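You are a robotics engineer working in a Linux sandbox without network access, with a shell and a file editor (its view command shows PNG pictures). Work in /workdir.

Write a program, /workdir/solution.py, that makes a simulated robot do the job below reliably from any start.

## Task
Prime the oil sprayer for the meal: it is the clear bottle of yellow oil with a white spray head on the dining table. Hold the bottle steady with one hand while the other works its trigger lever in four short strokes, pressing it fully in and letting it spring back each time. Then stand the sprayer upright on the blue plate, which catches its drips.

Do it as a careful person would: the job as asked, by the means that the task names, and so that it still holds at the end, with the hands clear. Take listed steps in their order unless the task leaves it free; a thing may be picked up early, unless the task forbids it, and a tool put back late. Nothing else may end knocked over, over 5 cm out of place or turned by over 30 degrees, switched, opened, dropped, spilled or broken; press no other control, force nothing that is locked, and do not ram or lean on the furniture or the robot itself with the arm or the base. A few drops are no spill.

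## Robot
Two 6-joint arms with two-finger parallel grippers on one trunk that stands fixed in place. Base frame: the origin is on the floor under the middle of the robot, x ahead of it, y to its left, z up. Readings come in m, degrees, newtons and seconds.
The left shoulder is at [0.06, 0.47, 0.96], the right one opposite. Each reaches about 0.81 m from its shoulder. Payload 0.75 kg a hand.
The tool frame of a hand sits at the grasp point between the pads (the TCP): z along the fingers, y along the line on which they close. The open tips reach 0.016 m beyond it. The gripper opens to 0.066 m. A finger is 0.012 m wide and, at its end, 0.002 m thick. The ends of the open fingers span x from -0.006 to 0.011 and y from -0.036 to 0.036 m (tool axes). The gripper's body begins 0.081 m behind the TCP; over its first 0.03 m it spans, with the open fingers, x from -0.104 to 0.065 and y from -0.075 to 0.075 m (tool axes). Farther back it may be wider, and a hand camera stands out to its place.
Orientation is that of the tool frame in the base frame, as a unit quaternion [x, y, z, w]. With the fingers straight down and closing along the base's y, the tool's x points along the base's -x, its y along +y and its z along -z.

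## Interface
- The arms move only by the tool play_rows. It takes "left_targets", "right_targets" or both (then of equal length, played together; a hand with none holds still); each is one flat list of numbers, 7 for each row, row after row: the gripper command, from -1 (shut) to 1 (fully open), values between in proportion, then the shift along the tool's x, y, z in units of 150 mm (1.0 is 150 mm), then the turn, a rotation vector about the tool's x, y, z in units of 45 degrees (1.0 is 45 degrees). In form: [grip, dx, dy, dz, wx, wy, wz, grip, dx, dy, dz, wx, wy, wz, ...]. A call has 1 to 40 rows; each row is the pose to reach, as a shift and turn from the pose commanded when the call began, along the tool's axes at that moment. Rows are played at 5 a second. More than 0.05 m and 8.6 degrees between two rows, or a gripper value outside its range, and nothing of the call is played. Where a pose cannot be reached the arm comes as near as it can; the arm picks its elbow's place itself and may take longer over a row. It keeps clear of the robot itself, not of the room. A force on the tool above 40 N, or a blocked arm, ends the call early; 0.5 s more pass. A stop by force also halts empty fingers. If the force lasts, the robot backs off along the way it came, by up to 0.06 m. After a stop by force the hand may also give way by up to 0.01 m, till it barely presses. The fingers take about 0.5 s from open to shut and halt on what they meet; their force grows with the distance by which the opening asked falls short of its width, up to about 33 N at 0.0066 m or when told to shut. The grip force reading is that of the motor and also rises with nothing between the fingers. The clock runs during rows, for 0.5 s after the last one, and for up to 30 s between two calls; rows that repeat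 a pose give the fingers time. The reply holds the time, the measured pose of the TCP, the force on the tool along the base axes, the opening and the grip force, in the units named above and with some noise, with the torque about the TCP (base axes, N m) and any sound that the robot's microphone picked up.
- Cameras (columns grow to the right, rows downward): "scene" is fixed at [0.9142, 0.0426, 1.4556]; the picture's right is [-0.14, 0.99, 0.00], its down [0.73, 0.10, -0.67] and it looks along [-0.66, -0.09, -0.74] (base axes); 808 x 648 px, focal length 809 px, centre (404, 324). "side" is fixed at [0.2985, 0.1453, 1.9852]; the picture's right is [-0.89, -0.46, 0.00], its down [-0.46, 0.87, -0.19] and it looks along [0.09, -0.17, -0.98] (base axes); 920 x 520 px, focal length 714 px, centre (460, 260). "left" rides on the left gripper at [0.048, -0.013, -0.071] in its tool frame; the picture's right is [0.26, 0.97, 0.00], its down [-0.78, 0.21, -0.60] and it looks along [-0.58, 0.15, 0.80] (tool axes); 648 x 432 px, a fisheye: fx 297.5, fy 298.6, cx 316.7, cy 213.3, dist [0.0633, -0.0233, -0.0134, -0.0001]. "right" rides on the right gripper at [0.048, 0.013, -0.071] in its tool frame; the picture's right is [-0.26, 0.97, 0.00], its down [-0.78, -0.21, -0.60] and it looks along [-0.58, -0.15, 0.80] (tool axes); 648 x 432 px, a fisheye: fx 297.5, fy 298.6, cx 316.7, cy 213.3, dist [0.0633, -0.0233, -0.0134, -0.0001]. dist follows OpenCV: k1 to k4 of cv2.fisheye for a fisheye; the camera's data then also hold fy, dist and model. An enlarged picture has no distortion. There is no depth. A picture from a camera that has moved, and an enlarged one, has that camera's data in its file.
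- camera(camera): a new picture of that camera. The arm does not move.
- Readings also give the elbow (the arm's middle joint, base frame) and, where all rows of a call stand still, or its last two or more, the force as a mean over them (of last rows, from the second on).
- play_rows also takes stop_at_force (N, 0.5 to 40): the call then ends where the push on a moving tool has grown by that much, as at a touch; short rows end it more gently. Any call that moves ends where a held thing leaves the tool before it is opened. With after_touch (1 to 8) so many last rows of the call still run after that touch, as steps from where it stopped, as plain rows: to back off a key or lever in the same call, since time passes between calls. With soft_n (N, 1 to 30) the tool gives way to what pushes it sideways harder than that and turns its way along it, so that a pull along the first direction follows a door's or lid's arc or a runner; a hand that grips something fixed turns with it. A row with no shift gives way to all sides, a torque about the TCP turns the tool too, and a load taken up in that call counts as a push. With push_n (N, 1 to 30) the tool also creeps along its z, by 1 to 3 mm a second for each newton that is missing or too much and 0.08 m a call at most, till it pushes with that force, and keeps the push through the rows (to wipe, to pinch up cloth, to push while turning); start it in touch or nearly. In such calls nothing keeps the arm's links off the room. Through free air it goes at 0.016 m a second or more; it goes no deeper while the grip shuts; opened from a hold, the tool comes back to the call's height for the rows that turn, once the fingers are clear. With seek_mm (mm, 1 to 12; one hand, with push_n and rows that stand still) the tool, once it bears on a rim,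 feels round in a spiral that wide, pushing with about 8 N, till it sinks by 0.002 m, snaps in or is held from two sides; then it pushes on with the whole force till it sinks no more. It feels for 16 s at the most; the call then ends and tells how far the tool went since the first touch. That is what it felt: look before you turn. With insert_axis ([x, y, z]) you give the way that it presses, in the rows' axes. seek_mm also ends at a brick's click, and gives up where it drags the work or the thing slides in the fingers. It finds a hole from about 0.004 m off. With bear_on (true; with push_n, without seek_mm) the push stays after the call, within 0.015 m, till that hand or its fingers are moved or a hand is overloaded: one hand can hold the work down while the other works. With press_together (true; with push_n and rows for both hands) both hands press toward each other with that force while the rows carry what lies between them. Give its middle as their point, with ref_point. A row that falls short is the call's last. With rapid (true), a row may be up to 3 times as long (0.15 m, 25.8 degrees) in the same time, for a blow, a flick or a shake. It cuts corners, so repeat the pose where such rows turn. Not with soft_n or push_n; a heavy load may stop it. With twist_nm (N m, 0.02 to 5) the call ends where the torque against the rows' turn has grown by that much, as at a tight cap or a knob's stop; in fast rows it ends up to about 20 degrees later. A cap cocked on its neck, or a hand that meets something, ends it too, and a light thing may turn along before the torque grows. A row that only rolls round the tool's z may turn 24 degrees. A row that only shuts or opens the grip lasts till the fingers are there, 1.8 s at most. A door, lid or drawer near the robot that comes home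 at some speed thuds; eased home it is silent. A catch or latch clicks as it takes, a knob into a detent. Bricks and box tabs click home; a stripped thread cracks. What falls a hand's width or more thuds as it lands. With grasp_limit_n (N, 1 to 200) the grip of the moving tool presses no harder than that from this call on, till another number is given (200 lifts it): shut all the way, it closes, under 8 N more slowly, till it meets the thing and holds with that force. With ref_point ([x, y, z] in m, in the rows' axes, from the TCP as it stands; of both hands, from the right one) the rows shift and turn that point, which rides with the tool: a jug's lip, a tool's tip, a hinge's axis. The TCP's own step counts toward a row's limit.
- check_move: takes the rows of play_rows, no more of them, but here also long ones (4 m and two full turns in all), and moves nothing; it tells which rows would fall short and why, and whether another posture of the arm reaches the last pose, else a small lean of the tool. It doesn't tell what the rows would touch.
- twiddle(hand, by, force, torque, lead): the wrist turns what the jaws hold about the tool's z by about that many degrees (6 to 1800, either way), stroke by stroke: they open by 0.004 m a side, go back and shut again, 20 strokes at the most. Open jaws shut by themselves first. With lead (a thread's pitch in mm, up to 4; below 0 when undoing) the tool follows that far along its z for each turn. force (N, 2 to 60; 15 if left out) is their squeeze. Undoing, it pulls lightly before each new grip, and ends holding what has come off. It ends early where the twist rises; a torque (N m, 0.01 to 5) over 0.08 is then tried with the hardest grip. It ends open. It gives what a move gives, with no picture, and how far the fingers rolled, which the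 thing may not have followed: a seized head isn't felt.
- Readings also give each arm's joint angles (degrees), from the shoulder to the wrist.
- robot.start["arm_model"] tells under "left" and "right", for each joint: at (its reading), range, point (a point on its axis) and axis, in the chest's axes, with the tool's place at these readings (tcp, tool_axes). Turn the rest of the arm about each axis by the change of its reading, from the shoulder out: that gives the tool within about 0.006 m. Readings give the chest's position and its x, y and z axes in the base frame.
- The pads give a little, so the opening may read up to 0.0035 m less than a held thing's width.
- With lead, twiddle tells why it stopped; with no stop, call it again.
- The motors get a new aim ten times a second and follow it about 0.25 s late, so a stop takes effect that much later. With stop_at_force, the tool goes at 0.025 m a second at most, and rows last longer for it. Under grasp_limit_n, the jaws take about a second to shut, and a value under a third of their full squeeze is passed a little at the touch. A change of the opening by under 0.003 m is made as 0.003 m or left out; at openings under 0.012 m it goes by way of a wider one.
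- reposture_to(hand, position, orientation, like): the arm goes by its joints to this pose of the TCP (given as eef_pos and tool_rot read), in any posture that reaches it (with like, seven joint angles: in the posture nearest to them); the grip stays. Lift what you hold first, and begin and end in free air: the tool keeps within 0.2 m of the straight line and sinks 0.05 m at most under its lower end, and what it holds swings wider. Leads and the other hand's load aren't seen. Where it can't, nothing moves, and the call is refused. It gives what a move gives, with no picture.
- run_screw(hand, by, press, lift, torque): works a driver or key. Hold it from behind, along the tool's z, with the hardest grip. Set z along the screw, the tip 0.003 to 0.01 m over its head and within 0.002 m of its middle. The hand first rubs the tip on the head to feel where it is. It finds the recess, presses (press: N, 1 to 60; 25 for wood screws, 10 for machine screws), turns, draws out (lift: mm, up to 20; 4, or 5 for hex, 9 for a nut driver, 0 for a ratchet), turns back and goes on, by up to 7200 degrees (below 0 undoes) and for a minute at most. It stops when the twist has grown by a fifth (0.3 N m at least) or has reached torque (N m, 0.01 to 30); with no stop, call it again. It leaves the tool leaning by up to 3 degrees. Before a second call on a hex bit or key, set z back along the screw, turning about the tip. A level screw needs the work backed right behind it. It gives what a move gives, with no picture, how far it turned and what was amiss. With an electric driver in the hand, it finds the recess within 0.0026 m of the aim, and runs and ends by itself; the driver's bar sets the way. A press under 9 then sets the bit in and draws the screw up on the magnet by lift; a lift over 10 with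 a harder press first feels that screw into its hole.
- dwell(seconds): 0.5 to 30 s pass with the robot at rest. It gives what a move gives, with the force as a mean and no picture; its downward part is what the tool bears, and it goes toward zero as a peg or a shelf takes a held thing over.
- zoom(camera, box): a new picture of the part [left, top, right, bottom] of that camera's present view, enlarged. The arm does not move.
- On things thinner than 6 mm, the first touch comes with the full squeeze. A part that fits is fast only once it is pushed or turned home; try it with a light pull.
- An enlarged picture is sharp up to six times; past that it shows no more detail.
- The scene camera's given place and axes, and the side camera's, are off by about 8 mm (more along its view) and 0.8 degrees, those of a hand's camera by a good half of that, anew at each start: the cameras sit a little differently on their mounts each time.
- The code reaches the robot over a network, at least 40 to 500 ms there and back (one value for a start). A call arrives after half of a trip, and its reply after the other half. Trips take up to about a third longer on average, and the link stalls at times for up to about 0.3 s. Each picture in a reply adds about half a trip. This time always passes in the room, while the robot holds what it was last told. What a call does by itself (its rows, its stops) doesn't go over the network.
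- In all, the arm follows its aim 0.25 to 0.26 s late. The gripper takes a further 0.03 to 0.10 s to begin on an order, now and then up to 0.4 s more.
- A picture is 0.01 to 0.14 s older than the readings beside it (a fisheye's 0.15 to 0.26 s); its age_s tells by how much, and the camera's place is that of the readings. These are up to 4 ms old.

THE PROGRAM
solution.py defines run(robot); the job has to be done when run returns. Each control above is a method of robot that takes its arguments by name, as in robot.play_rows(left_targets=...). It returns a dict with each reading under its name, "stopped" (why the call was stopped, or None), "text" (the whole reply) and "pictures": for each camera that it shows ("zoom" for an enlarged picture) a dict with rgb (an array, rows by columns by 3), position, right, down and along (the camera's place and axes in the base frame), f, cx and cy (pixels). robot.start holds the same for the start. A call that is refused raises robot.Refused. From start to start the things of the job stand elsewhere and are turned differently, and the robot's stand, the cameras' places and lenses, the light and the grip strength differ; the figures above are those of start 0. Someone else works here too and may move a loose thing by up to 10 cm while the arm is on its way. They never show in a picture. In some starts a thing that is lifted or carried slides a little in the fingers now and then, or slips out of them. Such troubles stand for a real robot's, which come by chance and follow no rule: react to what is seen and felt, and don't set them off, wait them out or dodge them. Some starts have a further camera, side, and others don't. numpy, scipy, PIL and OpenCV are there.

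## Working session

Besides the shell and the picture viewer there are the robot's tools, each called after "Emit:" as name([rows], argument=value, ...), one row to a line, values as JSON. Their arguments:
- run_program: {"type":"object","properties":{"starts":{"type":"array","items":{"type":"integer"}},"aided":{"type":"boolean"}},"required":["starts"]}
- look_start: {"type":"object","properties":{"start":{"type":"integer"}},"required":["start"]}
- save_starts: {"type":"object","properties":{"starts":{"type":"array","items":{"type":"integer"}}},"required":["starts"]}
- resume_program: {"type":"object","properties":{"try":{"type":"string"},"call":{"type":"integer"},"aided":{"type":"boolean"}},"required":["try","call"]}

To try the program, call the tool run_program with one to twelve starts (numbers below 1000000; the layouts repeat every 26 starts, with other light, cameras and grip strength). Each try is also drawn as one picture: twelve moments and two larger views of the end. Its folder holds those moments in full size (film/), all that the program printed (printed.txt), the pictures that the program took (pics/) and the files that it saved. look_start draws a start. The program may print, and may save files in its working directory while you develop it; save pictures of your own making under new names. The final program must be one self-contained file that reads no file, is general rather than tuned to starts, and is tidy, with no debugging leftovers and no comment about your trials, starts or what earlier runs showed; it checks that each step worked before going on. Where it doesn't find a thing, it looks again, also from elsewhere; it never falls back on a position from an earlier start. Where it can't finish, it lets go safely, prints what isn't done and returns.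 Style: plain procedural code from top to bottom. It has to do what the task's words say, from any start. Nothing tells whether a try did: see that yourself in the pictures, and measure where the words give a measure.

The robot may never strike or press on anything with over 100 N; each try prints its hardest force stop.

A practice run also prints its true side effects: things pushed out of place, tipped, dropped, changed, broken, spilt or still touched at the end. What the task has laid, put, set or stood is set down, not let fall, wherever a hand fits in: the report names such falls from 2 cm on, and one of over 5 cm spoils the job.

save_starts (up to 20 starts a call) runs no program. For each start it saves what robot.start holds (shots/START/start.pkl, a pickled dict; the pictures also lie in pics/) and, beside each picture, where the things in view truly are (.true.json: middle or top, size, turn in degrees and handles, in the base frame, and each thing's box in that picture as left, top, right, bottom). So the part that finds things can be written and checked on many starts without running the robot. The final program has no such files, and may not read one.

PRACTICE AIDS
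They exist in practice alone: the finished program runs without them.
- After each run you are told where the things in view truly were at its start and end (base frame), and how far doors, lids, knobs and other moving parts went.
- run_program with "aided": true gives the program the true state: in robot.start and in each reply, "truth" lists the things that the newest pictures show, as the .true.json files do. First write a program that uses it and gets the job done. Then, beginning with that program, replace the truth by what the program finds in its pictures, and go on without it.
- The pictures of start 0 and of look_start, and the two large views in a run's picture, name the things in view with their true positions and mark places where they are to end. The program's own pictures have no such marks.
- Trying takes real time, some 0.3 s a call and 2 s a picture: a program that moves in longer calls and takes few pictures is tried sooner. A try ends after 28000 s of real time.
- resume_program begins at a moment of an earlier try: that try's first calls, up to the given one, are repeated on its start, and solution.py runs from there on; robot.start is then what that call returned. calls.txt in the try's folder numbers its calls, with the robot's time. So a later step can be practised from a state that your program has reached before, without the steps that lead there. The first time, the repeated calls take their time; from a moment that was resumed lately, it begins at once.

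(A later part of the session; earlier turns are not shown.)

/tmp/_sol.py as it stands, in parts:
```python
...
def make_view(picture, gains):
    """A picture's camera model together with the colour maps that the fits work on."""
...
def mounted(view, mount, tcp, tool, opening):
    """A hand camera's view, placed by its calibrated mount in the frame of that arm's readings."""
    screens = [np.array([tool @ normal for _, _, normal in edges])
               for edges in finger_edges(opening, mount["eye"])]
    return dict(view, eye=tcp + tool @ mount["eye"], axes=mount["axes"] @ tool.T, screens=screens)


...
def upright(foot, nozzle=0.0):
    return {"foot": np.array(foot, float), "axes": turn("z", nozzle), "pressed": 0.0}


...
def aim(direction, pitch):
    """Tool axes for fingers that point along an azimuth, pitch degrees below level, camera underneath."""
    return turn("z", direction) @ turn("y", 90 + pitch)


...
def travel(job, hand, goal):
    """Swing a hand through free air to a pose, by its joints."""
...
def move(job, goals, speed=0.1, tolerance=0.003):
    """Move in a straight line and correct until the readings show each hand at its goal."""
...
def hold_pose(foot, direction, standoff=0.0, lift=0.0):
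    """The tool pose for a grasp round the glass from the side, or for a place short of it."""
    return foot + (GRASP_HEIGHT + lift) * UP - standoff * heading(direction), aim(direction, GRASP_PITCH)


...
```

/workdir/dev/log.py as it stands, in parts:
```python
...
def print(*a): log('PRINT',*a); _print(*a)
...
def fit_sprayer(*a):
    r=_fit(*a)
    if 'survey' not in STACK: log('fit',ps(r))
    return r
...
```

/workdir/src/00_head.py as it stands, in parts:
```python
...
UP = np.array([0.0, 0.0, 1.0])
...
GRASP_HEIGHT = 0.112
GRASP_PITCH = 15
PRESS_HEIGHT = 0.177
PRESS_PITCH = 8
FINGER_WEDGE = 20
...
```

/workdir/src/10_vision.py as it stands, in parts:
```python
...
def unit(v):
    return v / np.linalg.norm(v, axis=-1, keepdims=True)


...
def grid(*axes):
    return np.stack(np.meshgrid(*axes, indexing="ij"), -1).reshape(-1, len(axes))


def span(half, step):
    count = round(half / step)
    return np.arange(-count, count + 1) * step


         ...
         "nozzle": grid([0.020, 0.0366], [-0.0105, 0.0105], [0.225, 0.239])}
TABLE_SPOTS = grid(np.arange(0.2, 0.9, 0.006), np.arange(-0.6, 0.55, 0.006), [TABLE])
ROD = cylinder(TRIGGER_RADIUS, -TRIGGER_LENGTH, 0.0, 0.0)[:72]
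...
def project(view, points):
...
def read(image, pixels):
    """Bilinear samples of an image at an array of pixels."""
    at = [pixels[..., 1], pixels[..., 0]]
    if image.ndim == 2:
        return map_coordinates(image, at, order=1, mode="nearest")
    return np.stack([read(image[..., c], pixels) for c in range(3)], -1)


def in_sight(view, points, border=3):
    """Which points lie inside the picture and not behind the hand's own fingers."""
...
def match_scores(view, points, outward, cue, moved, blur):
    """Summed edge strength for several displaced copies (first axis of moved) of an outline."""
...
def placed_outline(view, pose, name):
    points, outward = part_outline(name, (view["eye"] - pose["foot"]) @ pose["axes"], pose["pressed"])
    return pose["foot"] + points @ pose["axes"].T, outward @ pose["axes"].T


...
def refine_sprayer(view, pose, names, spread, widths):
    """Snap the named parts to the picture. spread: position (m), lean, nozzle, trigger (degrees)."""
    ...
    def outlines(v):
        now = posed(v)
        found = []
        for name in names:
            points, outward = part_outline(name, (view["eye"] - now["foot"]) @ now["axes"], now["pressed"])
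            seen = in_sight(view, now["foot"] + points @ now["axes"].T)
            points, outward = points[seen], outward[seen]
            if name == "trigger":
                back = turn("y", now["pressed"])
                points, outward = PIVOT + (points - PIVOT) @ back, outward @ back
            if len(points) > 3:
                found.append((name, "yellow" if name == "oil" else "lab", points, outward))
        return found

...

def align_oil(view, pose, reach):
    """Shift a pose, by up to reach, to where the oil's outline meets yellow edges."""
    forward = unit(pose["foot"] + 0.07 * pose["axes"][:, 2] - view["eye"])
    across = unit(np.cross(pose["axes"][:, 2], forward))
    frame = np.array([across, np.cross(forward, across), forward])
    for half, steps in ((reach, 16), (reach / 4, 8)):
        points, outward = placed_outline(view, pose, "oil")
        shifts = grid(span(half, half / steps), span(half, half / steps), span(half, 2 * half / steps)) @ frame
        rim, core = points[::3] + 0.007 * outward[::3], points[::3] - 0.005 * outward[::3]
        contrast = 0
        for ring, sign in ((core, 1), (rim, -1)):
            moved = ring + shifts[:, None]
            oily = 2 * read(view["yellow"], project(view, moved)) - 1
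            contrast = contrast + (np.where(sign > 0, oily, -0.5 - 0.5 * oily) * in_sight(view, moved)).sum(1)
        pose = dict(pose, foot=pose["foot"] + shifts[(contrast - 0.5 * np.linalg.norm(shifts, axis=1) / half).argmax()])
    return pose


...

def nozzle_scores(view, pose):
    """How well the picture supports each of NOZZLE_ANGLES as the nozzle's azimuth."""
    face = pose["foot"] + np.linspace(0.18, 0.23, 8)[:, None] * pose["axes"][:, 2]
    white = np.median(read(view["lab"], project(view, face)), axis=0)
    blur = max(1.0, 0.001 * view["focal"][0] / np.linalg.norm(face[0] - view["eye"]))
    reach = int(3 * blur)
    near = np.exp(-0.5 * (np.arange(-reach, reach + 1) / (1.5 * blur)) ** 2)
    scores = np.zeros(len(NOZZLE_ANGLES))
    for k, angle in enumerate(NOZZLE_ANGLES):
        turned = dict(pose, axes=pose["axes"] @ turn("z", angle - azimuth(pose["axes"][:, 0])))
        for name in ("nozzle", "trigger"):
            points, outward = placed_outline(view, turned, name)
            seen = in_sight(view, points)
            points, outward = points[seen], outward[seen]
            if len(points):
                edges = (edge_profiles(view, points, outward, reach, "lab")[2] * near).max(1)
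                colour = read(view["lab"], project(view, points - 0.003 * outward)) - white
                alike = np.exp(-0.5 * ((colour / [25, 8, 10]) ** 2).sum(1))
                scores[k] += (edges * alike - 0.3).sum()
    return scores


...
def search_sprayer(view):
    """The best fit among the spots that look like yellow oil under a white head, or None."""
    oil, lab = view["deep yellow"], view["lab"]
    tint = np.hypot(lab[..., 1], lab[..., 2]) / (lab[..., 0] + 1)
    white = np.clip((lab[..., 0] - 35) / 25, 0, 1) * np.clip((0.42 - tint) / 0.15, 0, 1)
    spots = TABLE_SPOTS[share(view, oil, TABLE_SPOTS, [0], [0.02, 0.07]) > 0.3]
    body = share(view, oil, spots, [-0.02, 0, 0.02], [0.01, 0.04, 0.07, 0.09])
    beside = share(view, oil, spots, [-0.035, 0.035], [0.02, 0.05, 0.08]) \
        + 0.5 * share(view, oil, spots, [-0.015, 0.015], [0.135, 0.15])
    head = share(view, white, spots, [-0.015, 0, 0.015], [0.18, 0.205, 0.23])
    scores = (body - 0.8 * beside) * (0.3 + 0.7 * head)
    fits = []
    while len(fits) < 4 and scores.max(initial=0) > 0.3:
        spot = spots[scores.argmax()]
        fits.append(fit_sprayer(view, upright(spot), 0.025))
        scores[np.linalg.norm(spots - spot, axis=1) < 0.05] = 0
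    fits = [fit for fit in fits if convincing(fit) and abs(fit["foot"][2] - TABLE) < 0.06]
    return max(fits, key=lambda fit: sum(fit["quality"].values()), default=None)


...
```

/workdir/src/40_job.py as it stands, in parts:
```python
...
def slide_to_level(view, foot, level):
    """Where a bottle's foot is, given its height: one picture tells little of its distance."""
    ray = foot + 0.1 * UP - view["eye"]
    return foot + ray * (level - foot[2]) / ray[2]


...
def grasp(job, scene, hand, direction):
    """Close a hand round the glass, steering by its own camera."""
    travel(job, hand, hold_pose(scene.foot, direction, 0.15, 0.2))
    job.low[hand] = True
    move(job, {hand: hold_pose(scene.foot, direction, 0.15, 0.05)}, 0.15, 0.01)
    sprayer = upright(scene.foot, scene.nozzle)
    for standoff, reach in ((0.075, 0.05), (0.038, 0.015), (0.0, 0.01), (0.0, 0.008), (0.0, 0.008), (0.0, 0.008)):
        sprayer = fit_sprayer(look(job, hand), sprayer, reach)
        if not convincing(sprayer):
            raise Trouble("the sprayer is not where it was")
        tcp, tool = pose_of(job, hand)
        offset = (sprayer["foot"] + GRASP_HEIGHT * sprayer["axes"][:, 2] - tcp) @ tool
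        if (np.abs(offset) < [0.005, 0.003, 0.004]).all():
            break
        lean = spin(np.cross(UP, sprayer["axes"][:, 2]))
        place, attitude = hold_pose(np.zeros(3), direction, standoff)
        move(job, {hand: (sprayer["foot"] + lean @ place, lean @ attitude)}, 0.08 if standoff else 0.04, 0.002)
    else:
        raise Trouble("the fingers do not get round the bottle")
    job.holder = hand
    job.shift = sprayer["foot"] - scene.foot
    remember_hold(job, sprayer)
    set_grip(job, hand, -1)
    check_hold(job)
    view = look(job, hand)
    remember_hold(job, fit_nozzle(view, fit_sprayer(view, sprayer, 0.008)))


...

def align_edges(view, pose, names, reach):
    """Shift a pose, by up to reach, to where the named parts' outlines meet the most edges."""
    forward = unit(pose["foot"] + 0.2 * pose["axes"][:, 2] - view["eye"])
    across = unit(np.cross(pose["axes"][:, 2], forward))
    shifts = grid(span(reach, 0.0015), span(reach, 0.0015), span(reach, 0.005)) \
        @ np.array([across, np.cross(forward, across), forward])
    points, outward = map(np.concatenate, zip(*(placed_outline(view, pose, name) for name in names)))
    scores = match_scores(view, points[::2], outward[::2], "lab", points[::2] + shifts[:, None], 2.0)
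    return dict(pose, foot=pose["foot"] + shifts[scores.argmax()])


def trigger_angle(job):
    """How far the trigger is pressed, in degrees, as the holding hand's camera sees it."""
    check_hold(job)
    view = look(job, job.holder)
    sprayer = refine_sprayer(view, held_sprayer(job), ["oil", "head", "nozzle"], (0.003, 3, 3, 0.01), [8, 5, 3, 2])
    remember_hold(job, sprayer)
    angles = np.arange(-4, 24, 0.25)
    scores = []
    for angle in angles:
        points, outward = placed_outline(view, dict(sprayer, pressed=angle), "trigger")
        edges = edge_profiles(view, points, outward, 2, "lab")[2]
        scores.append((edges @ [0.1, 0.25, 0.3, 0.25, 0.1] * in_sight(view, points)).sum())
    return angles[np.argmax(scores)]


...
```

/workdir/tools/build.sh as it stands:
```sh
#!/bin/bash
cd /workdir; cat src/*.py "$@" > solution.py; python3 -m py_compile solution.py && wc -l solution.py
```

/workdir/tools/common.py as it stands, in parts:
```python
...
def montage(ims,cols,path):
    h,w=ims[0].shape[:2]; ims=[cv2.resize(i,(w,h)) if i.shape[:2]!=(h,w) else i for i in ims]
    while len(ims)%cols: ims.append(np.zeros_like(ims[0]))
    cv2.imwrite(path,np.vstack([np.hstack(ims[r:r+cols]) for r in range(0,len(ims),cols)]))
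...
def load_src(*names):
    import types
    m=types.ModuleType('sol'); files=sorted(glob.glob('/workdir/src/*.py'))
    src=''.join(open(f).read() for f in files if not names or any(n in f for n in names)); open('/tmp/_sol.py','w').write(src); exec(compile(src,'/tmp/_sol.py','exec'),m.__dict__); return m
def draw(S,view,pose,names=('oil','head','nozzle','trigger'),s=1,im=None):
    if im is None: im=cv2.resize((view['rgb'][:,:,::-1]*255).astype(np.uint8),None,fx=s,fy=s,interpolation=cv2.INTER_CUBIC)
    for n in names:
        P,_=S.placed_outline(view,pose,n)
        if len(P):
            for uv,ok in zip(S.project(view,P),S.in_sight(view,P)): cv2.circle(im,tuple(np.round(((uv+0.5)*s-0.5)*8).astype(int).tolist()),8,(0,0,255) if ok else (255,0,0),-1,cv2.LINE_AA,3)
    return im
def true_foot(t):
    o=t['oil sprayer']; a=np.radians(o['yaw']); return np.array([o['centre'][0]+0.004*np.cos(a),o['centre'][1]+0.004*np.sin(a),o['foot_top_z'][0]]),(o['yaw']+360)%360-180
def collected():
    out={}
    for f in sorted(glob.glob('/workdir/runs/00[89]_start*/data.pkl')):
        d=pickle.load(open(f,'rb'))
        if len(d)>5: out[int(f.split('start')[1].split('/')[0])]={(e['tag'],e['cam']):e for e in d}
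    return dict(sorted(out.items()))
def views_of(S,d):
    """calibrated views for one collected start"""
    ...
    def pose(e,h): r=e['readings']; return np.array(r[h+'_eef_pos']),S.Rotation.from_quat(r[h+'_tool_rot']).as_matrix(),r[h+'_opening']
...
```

View /tmp/a.png

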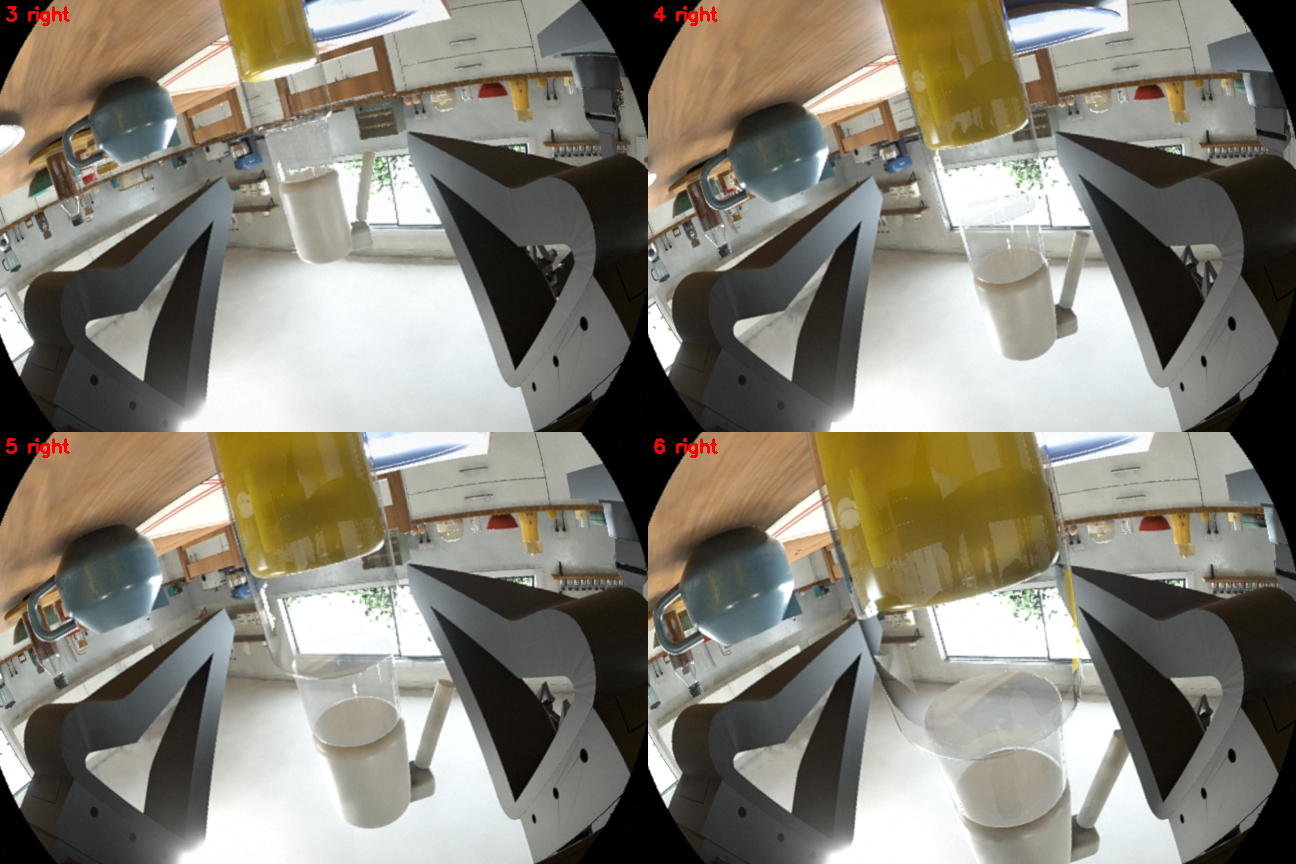

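```bash
cd /workdir; cat >> tools/common.py <<'EOF'
def view_of(S,e):
    v=S.make_view(e['pic'],e['gains'][e['cam']]); h=e['cam']
    if h=='scene': return v
    return S.mounted(v,e['mounts'][h],*pose_e(S,e,h),e['readings'][h+'_opening'])
def pose_e(S,e,h): r=e['readings']; return np.array(r[h+'_eef_pos']),S.Rotation.from_quat(r[h+'_tool_rot']).as_matrix()
def run_data(path): return pickle.load(open(path+'/data.pkl','rb'))
EOF
cat > /tmp/t5.py <<'EOF'
import sys; sys.path.insert(0,'/workdir/tools')
from common import *
S=load_src(); D=run_data('/workdir/runs/010_start0')
p=S.upright([0.5107,-0.1376,0.7538],148); ims=[]
for i in (5,6):
    v=view_of(S,D[i]); p=S.fit_sprayer(v,p,0.01); print(p['foot'],p['quality']); ims.append(draw(S,v,p)); ims.append(cv2.cvtColor((v['yellow']*255).astype(np.uint8),cv2.COLOR_GRAY2BGR))
montage(ims,2,'/tmp/a.png')
EOF
python3 /tmp/t5.py
```

```text
[ 0.50887294 -0.13588232  0.75392652] {'oil': 0.7801965475082397, 'head': 0.5374510288238525}
[ 0.50646746 -0.13319892  0.75067559] {'oil': 0.3843424916267395, 'head': 0.6650972962379456}
```

View /tmp/a.png

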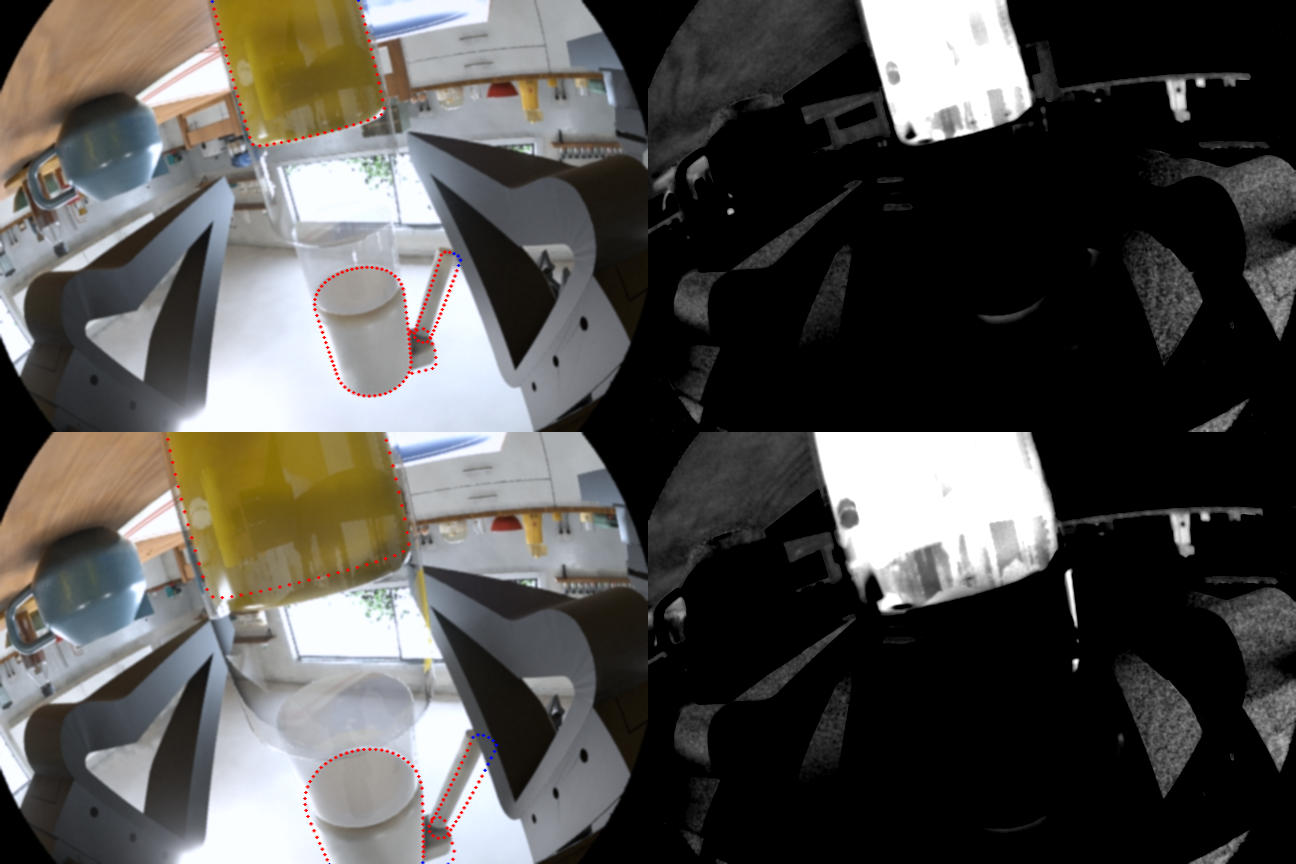

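```bash
cd /workdir; python3 - <<'EOF'
p='/workdir/src/10_vision.py'; s=open(p).read()
old=s[s.index("def align_oil("):s.index("def nozzle_scores(")]
new='''def sight_shifts(view, pose, reach, steps):
    """A grid of shifts of up to reach, finer across the line of sight than along it."""
    forward = unit(pose["foot"] + 0.1 * pose["axes"][:, 2] - view["eye"])
    across = unit(np.cross(pose["axes"][:, 2], forward))
    fine, coarse = span(reach, reach / steps), span(reach, 2 * reach / steps)
    return grid(fine, fine, coarse) @ np.array([across, np.cross(forward, across), forward])


def align_oil(view, pose, reach):
    """Shift a pose, by up to reach, so that the oil's outline has yellow inside it and none around it."""
    points, outward = placed_outline(view, pose, "oil")
    shifts = sight_shifts(view, pose, reach, 16)
    contrast = -0.5 * np.linalg.norm(shifts, axis=1) / reach
    for inset, weight, offset in ((0.005, 2, -1), (-0.007, -1, 0)):
        moved = (points - inset * outward)[::3] + shifts[:, None]
        contrast += ((weight * read(view["yellow"], project(view, moved)) + offset) * in_sight(view, moved)).sum(1)
    return dict(pose, foot=pose["foot"] + shifts[contrast.argmax()])


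def outline_scores(view, pose, names, displace):
    """Edge strength under the named parts' outlines, for each of the copies that displace makes of them."""
    scores = 0
    for name in names:
        points, outward = (array[::2] for array in placed_outline(view, pose, name))
        if len(points):
            scores = scores + match_scores(view, points, outward, CUES[name], displace(points), 1.8)
    return scores


def align_edges(view, pose, names, reach):
    """Shift a pose, by up to reach, to where the named parts' outlines meet the most edges."""
    shifts = sight_shifts(view, pose, reach, 12)
    scores = outline_scores(view, pose, names, lambda points: points + shifts[:, None])
    return dict(pose, foot=pose["foot"] + shifts[np.argmax(scores - np.linalg.norm(shifts, axis=1) / reach)])


def align_head(view, pose):
    """Lean a pose about the oil so that the head's outline, too, lies on edges."""
    middle = pose["foot"] + 0.07 * pose["axes"][:, 2]
    leans = Rotation.from_rotvec(np.radians(grid(span(7, 0.7), span(7, 0.7), [0])) @ pose["axes"].T).as_matrix()
    lean = leans[np.argmax(outline_scores(view, pose, ["oil", "head"],
                                          lambda points: middle + (points - middle) @ leans.transpose(0, 2, 1)))]
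    return dict(pose, foot=middle + lean @ (pose["foot"] - middle), axes=lean @ pose["axes"])


def merit(pose):
    return sum(pose["quality"].values())


def fit_sprayer(view, pose, reach):
    """The bottle's axis in one picture, starting from a pose that may be off by up to reach."""
    aligned = align_edges(view, align_oil(view, pose, reach), ["oil"], 0.009)
    aligned = align_head(view, refine_sprayer(view, aligned, ["oil"], (0.01, 3, 1, 1), [6, 4, 3]))
    return max((refine_sprayer(view, start, ["oil", "head"], (0.01, 4, 1, 1), widths)
                for start, widths in ((aligned, [4, 3, 2, 2]), (pose, [8, 5, 3, 2, 2]))), key=merit)


'''
s=s.replace(old,new)
s=s.replace('''found.append((name, "yellow" if name == "oil" else "lab", points, outward))''','''found.append((name, CUES[name], points, outward))''')
s=s.replace('''TABLE_SPOTS =''','''CUES = {"oil": "yellow", "head": "lab", "nozzle": "lab", "trigger": "lab"}
TABLE_SPOTS =''')
s=s.replace('''key=lambda fit: sum(fit["quality"].values()), default=None)''','''key=merit, default=None)''')
open(p,'w').write(s)
p='/workdir/src/40_job.py'; s=open(p).read()
old=s[s.index("def align_edges("):s.index("def trigger_angle(")]
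s=s.replace(old,'')
open(p,'w').write(s)
EOF
python3 /tmp/t5.py; cat > /tmp/t6.py <<'EOF'
import sys,time; sys.path.insert(0,'/workdir/tools')
from common import *
S=load_src(); D=collected()
for i,d in D.items():
    V=views_of(S,d); ks=[k for k in V if k[0].startswith('stand')]; T=d[ks[1]]['truth']; f,nz=true_foot(T); line=f'{i:2d}'
    t0=time.time(); q=S.search_sprayer(V['park','scene']); line+=f" sc e{np.linalg.norm((S.slide_to_level(V['park','scene'],q['foot'],.75)-f))*1e3:3.0f} {q['quality']['oil']:.2f},{q['quality']['head']:.2f} {time.time()-t0:.1f}s"
    p=S.upright(f,nz)
    for k,r in zip(ks,(.05,.015)):
        t0=time.time(); p=S.fit_sprayer(V[k],p,r); line+=f" | {np.round((p['foot']-f)*1e3)} {np.round(np.degrees(p['axes'][:2,2]),1)} {p['quality'].get('oil',0):.2f},{p['quality'].get('head',0):.2f} {time.time()-t0:.1f}s"
    print(line)
EOF
python3 /tmp/t6.py
```

```text
[ 0.5088722  -0.13588892  0.75392764] {'oil': 0.780567467212677, 'head': 0.5376967787742615}
[ 0.50590703 -0.13496611  0.7535804 ] {'oil': 0.6546980142593384, 'head': 0.6267566084861755}
 0 sc e 17 0.90,0.64 0.7s | [  8. -26.  -8.] [0.4 0.2] 0.88,0.60 0.5s | [  6. -24.  -6.] [ 1.8 -0.1] 0.76,0.58 0.5s
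 1 sc e  7 0.93,0.58 0.8s | [ 4.  2. -8.] [-4.7  3. ] 0.47,0.47 0.5s | [ 2.  3. -0.] [-3.2 -1.9] 0.68,0.57 0.5s
 2 sc e 24 0.90,0.82 0.8s | [ 3. 14.  8.] [-2.4  1. ] 0.83,0.60 0.5s | [-6. 15.  5.] [-0.1  0.7] 0.80,0.64 0.5s
 3 sc e  5 0.71,0.86 0.8s | [ 3.  1. -7.] [1.1 0.4] 0.71,0.69 0.5s | [-4. -0. -8.] [3.  0.3] 0.82,0.69 0.4s
 4 sc e 15 0.88,0.47 1.1s | [  8. -17.  11.] [-3.   0.3] 0.87,0.62 0.5s | [  1. -14.  10.] [-1.3 -0.2] 0.83,0.62 0.5s
 5 sc e 11 0.79,0.63 0.7s | [  2. -14.  -4.] [1.1 0.5] 0.72,0.70 0.4s | [ -3. -12.  -5.] [ 2.2 -0. ] 0.89,0.70 0.4s
 6 sc e 27 0.89,0.66 0.8s | [  4. -11.   3.] [ 0. -2.] 0.77,0.60 0.5s | [  4. -10.   2.] [-0.2 -2.3] 0.75,0.56 0.5s
 7 sc e 21 0.87,0.87 0.8s | [ 12.   3. -17.] [-2.5 -0.5] 0.81,0.69 0.5s | [  2.  -1. -14.] [3.1 0.6] 0.81,0.55 0.5s
 8 sc e  2 0.92,0.60 0.8s | [  9. -28.  -6.] [-1.7  0.8] 0.77,0.52 0.5s | [ -1. -24.  -4.] [ 2.2 -0.1] 0.81,0.61 0.5s
 9 sc e  9 0.73,0.82 0.7s | [  9. -27.  -2.] [ 1.1 -0.7] 0.82,0.64 0.4s | [ 10. -25.  -1.] [ 1.1 -0.9] 0.77,0.59 0.4s
10 sc e  9 0.80,0.83 0.2s | [  9. -18. -16.] [-0.4 -0.6] 0.73,0.60 0.5s | [ -2. -17. -13.] [ 3.9 -1.5] 0.65,0.62 0.5s
11 sc e 22 0.91,0.63 0.7s | [  2.   0. -14.] [1.6 0.6] 0.85,0.58 0.5s | [ -5.  -2. -15.] [4.3 0.6] 0.72,0.70 0.5s
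12 sc e  1 0.87,0.81 0.8s | [ 6. -2. 23.] [-5.4  1.9] 0.79,0.63 0.5s | [-6.  3. 18.] [-3.3  1.2] 0.75,0.47 0.5s
13 sc e 32 0.81,0.75 0.7s | [ 4.  7. 22.] [-3.9 -1.4] 0.74,0.66 0.4s | [-6.  8. 18.] [-3.  -1.9] 0.77,0.61 0.4s
14 sc e 12 0.77,0.84 0.2s | [ 8.  5. -2.] [-0.8 -2. ] 0.73,0.62 0.5s | [-3.  5. -3.] [ 2.1 -2.5] 0.76,0.59 0.5s
15 sc e 10 0.91,0.67 0.7s | [-0. 17. 11.] [-1.5  1.2] 0.80,0.61 0.4s | [-8. 18.  5.] [-0.1  0.6] 0.70,0.45 0.4s
16 sc e 28 0.91,0.80 0.8s | [-66.  20.  -2.] [1.6 0. ] 0.47,0.15 0.5s | [-73.  37. -21.] [ 1.3 -2.1] 0.39,0.34 0.5s
17 sc e 23 0.91,0.55 0.9s | [  4. -28.  -9.] [ 1.5 -2.3] 0.80,0.68 0.4s | [  0. -26.  -8.] [ 2.7 -2.8] 0.79,0.74 0.4s
18 sc e 28 0.87,0.81 1.1s | [ 5. 11.  8.] [-2.9 -1.7] 0.82,0.65 0.5s | [-5. 10.  6.] [ 0.1 -1.3] 0.75,0.43 0.5s
19 sc e 18 0.91,0.65 0.7s | [-36. -15. -18.] [-1.4  4.6] 0.57,0.49 0.4s | [-36.  -5. -10.] [-0.2 -4.1] 0.63,0.48 0.4s
20 sc e 18 0.92,0.82 0.7s | [ -0.  18. -11.] [ 0.6 -1.9] 0.49,0.75 0.5s | [ 1. 17. -5.] [ 1.4 -3.9] 0.65,0.65 0.5s
21 sc e  7 0.70,0.73 0.2s | [  7. -31.   9.] [-3.1  2.8] 0.72,0.61 0.4s | [  1. -25.  10.] [-2.3  2.4] 0.78,0.66 0.5s
22 sc e 19 0.90,0.73 0.5s | [ -0. -12. -11.] [ 4.2 -0.4] 0.77,0.71 0.5s | [ -4. -13. -11.] [ 5.  -0.7] 0.69,0.74 0.6s
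```

```bash
cd /workdir; cat > /tmp/t7.py <<'EOF'
import sys,time; sys.path.insert(0,'/workdir/tools')
from common import *
S=load_src(); D=collected(); ims=[]
for i in (16,19,1):
    d=D[i]; V=views_of(S,d); ks=[k for k in V if k[0].startswith('stand')]; T=d[ks[1]]['truth']; f,nz=true_foot(T); p=S.upright(f,nz); print(i,f,true_foot(d['park','scene']['truth']),ks,d[ks[0]]['readings'][ks[0][1]+'_eef_pos'])
    for k,r in zip(ks,(.05,.015)):
        p=S.fit_sprayer(V[k],p,r); ims.append(draw(S,V[k],p))
montage(ims,2,'/tmp/a.png')
EOF
python3 /tmp/t7.py
```

```text
16 [ 0.34468202 -0.14956292  0.75      ] (array([ 0.34468202, -0.14956292,  0.75      ]), 157.0) [('stand', 'left'), ('stand2', 'left')] [0.2822, -0.0143, 0.9134]
19 [ 0.33818404 -0.16556403  0.75      ] (array([ 0.33818404, -0.16556403,  0.75      ]), 63.0) [('stand', 'left'), ('stand2', 'left')] [0.2779, -0.0282, 0.9127]
1 [ 0.33901522 -0.21965138  0.75      ] (array([ 0.33901522, -0.21965138,  0.75      ]), -5.0) [('stand', 'left'), ('stand2', 'left')] [0.2857, -0.0811, 0.9148]
```

View /tmp/a.png

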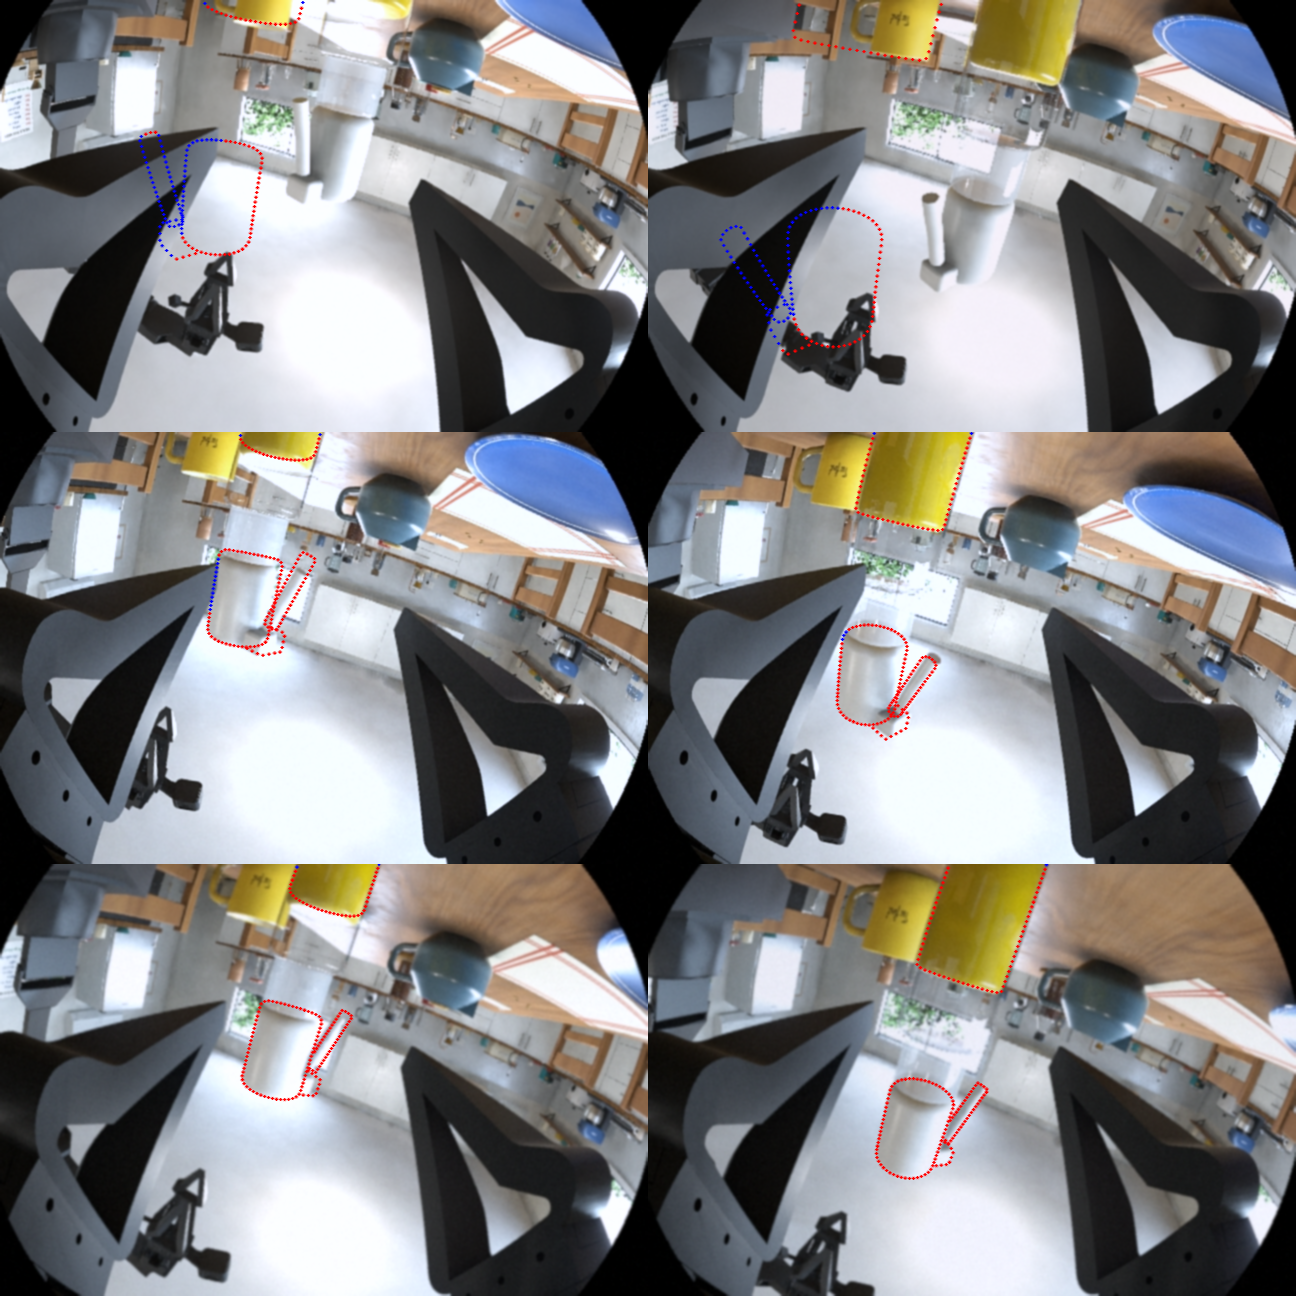

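```bash
cd /workdir; python3 - <<'EOF'
p='/workdir/src/10_vision.py'; s=open(p).read()
s=s.replace('''def outline_scores(view, pose, names, displace):''','''def outline_scores(view, pose, names, displace, blur):''')
s=s.replace('''displace(points), 1.8)''','''displace(points), blur)''')
s=s.replace('''    shifts = sight_shifts(view, pose, reach, 12)
    scores = outline_scores(view, pose, names, lambda points: points + shifts[:, None])
''','''    shifts = sight_shifts(view, pose, reach, 14)
    step = reach / 14 * view["focal"][0] / np.linalg.norm(pose["foot"] + 0.15 * UP - view["eye"])
    scores = outline_scores(view, pose, names, lambda points: points + shifts[:, None], max(1.5, step / 2))
''')
s=s.replace('''    lean = leans[np.argmax(outline_scores(view, pose, ["oil", "head"],
                                          lambda points: middle + (points - middle) @ leans.transpose(0, 2, 1)))]
''','''    scores = outline_scores(view, pose, ["oil", "head"],
                            lambda points: middle + (points - middle) @ leans.transpose(0, 2, 1), 1.5)
    lean = leans[np.argmax(scores)]
''')
old=s[s.index("    aligned = align_edges(view, align_oil"):s.index("def nozzle_scores(")]
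new='''    by_colour = align_edges(view, align_oil(view, pose, reach), ["oil"], 0.009)
    by_colour = align_head(view, refine_sprayer(view, by_colour, ["oil"], (0.01, 3, 1, 1), [6, 4, 3]))
    by_edges = align_edges(view, pose, ["oil", "head"], reach)
    return max((refine_sprayer(view, start, ["oil", "head"], (0.01, 4, 1, 1), widths)
                for start, widths in ((by_colour, [4, 3, 2, 2]), (by_edges, [8, 5, 3, 2, 2]))), key=merit)


'''
s=s.replace(old,new)
open(p,'w').write(s)
p='/workdir/src/40_job.py'; s=open(p).read()
s=s.replace('''    travel(job, hand, hold_pose(scene.foot, direction, 0.15, 0.2))
    job.low[hand] = True
    move(job, {hand: hold_pose(scene.foot, direction, 0.15, 0.05)}, 0.15, 0.01)
    sprayer = upright(scene.foot, scene.nozzle)
    for standoff, reach in ((0.075, 0.05), (0.038, 0.015), (0.0, 0.01), (0.0, 0.008), (0.0, 0.008), (0.0, 0.008)):
''','''    place, attitude = hold_pose(scene.foot, direction, 0.14, 0.02)[0], aim(direction, LOOK_PITCH)
    travel(job, hand, (place + 0.18 * UP, attitude))
    job.low[hand] = True
    move(job, {hand: (place, attitude)}, 0.15, 0.01)
    sprayer = upright(scene.foot, scene.nozzle)
    for standoff, reach in ((0.08, 0.06), (0.038, 0.025), (0.0, 0.01), (0.0, 0.008), (0.0, 0.008), (0.0, 0.008)):
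''')
s=s.replace("0.08 if standoff else 0.04, 0.002)","0.08 if standoff else 0.04, 0.002 + standoff / 20)")
open(p,'w').write(s)
p='/workdir/src/00_head.py'; s=open(p).read()
s=s.replace("GRASP_PITCH = 15\n","GRASP_PITCH = 15\nLOOK_PITCH = 30\n")
open(p,'w').write(s)
EOF
python3 /tmp/t6.py | cut -c1-150 | sed -n '1,3p;15,22p'; tools/build.sh dev/log.py
```

```text
 0 sc e 17 0.90,0.64 0.9s | [  8. -26.  -8.] [0.4 0.2] 0.88,0.60 0.7s | [  6. -24.  -6.] [ 1.8 -0.1] 0.76,0.58 0.8s
 1 sc e  7 0.93,0.58 1.2s | [ 2.  6. -7.] [-4.   1.1] 0.55,0.46 0.6s | [ 2.  4. -0.] [-3.2 -2. ] 0.68,0.57 0.6s
 2 sc e 23 0.90,0.82 1.2s | [ 3. 14.  9.] [-2.2  1.1] 0.83,0.60 0.7s | [-7. 15.  5.] [-0.1  0.7] 0.80,0.64 0.8s
14 sc e 12 0.77,0.84 0.3s | [ 9.  5. -3.] [-1.4 -2. ] 0.75,0.58 0.7s | [-2.  5. -3.] [ 2.  -2.5] 0.76,0.59 0.8s
15 sc e 10 0.91,0.67 1.2s | [-0. 17. 11.] [-1.4  1.2] 0.80,0.61 0.7s | [-8. 18.  5.] [-0.1  0.7] 0.70,0.46 0.7s
16 sc e 29 0.90,0.80 1.2s | [ 44. -19. -36.] [-1.9  4. ] 0.12,0.48 0.8s | [ 18.  13. -35.] [ 3.4 -2.2] 0.74,0.49 0.8s
17 sc e 23 0.91,0.55 1.5s | [  4. -28.  -9.] [ 1.5 -2.3] 0.80,0.68 0.8s | [  0. -26.  -8.] [ 2.7 -2.8] 0.79,0.74 0.8s
18 sc e 29 0.87,0.80 1.5s | [ 1. 10.  9.] [-1.6 -1.3] 0.83,0.66 0.8s | [-6. 10.  5.] [ 0.4 -1.3] 0.73,0.43 0.7s
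19 sc e 18 0.91,0.65 1.2s | [-38.  -5. -16.] [-0.6 -0.8] 0.66,0.56 0.7s | [-36.  -6. -10.] [-0.4 -3.9] 0.65,0.48 0.7s
20 sc e 18 0.92,0.82 1.2s | [ -2.  22. -10.] [ 1.2 -2.9] 0.49,0.75 0.8s | [ 1. 17. -5.] [ 1.3 -3.9] 0.65,0.65 0.8s
21 sc e  7 0.70,0.73 0.3s | [  7. -31.   9.] [-3.1  2.8] 0.72,0.61 0.7s | [  1. -25.  10.] [-2.3  2.4] 0.78,0.66 0.7s
1068 solution.py
```

Emit:
run_program(starts=[0], aided=true)

```text
start 0: the program ran to its end; ended at 66 s after 61 calls; force stops 0; side effects: oil sprayer is still touched; picture: runs/011_start0/film.png
truly, at the start (base frame, m): oil sprayer middle [0.487, -0.123, 0.87], turned -35.0 degrees; oil sprayer trigger middle [0.456, -0.101, 0.943], turned to -0.0 degrees (shut 0.0, open 20.0); side plate middle [0.51, 0.07, 0.761], turned 90.0 degrees
truly, at the end (base frame, m): oil sprayer middle [0.511, -0.112, 0.892], turned -2.0 degrees; oil sprayer trigger middle [0.479, -0.11, 0.968], turned to -0.0 degrees (shut 0.0, open 20.0); side plate middle [0.51, 0.07, 0.761], turned 90.0 degrees; mug middle [0.624, -0.367, 0.798], turned -110.0 degrees; tea jug middle [0.829, -0.105, 0.807], turned -70.0 degrees; napkin middle [0.79, 0.14, 0.75], its own corners [[0.95, -0.02, 0.75], [0.95, 0.3, 0.75], [0.63, 0.3, 0.75], [0.63, -0.02, 0.75]], 100% lying open; dinner plate middle [0.85, -0.37, 0.761], turned 90.0 degrees
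truly, parts that move: oil sprayer trigger turns from 0 (shut) to 20 (open) degrees: -0 at the start, -0 to 17.3 on the way, -0 at the end
EXC Trouble('the trigger does not go fully in')
```

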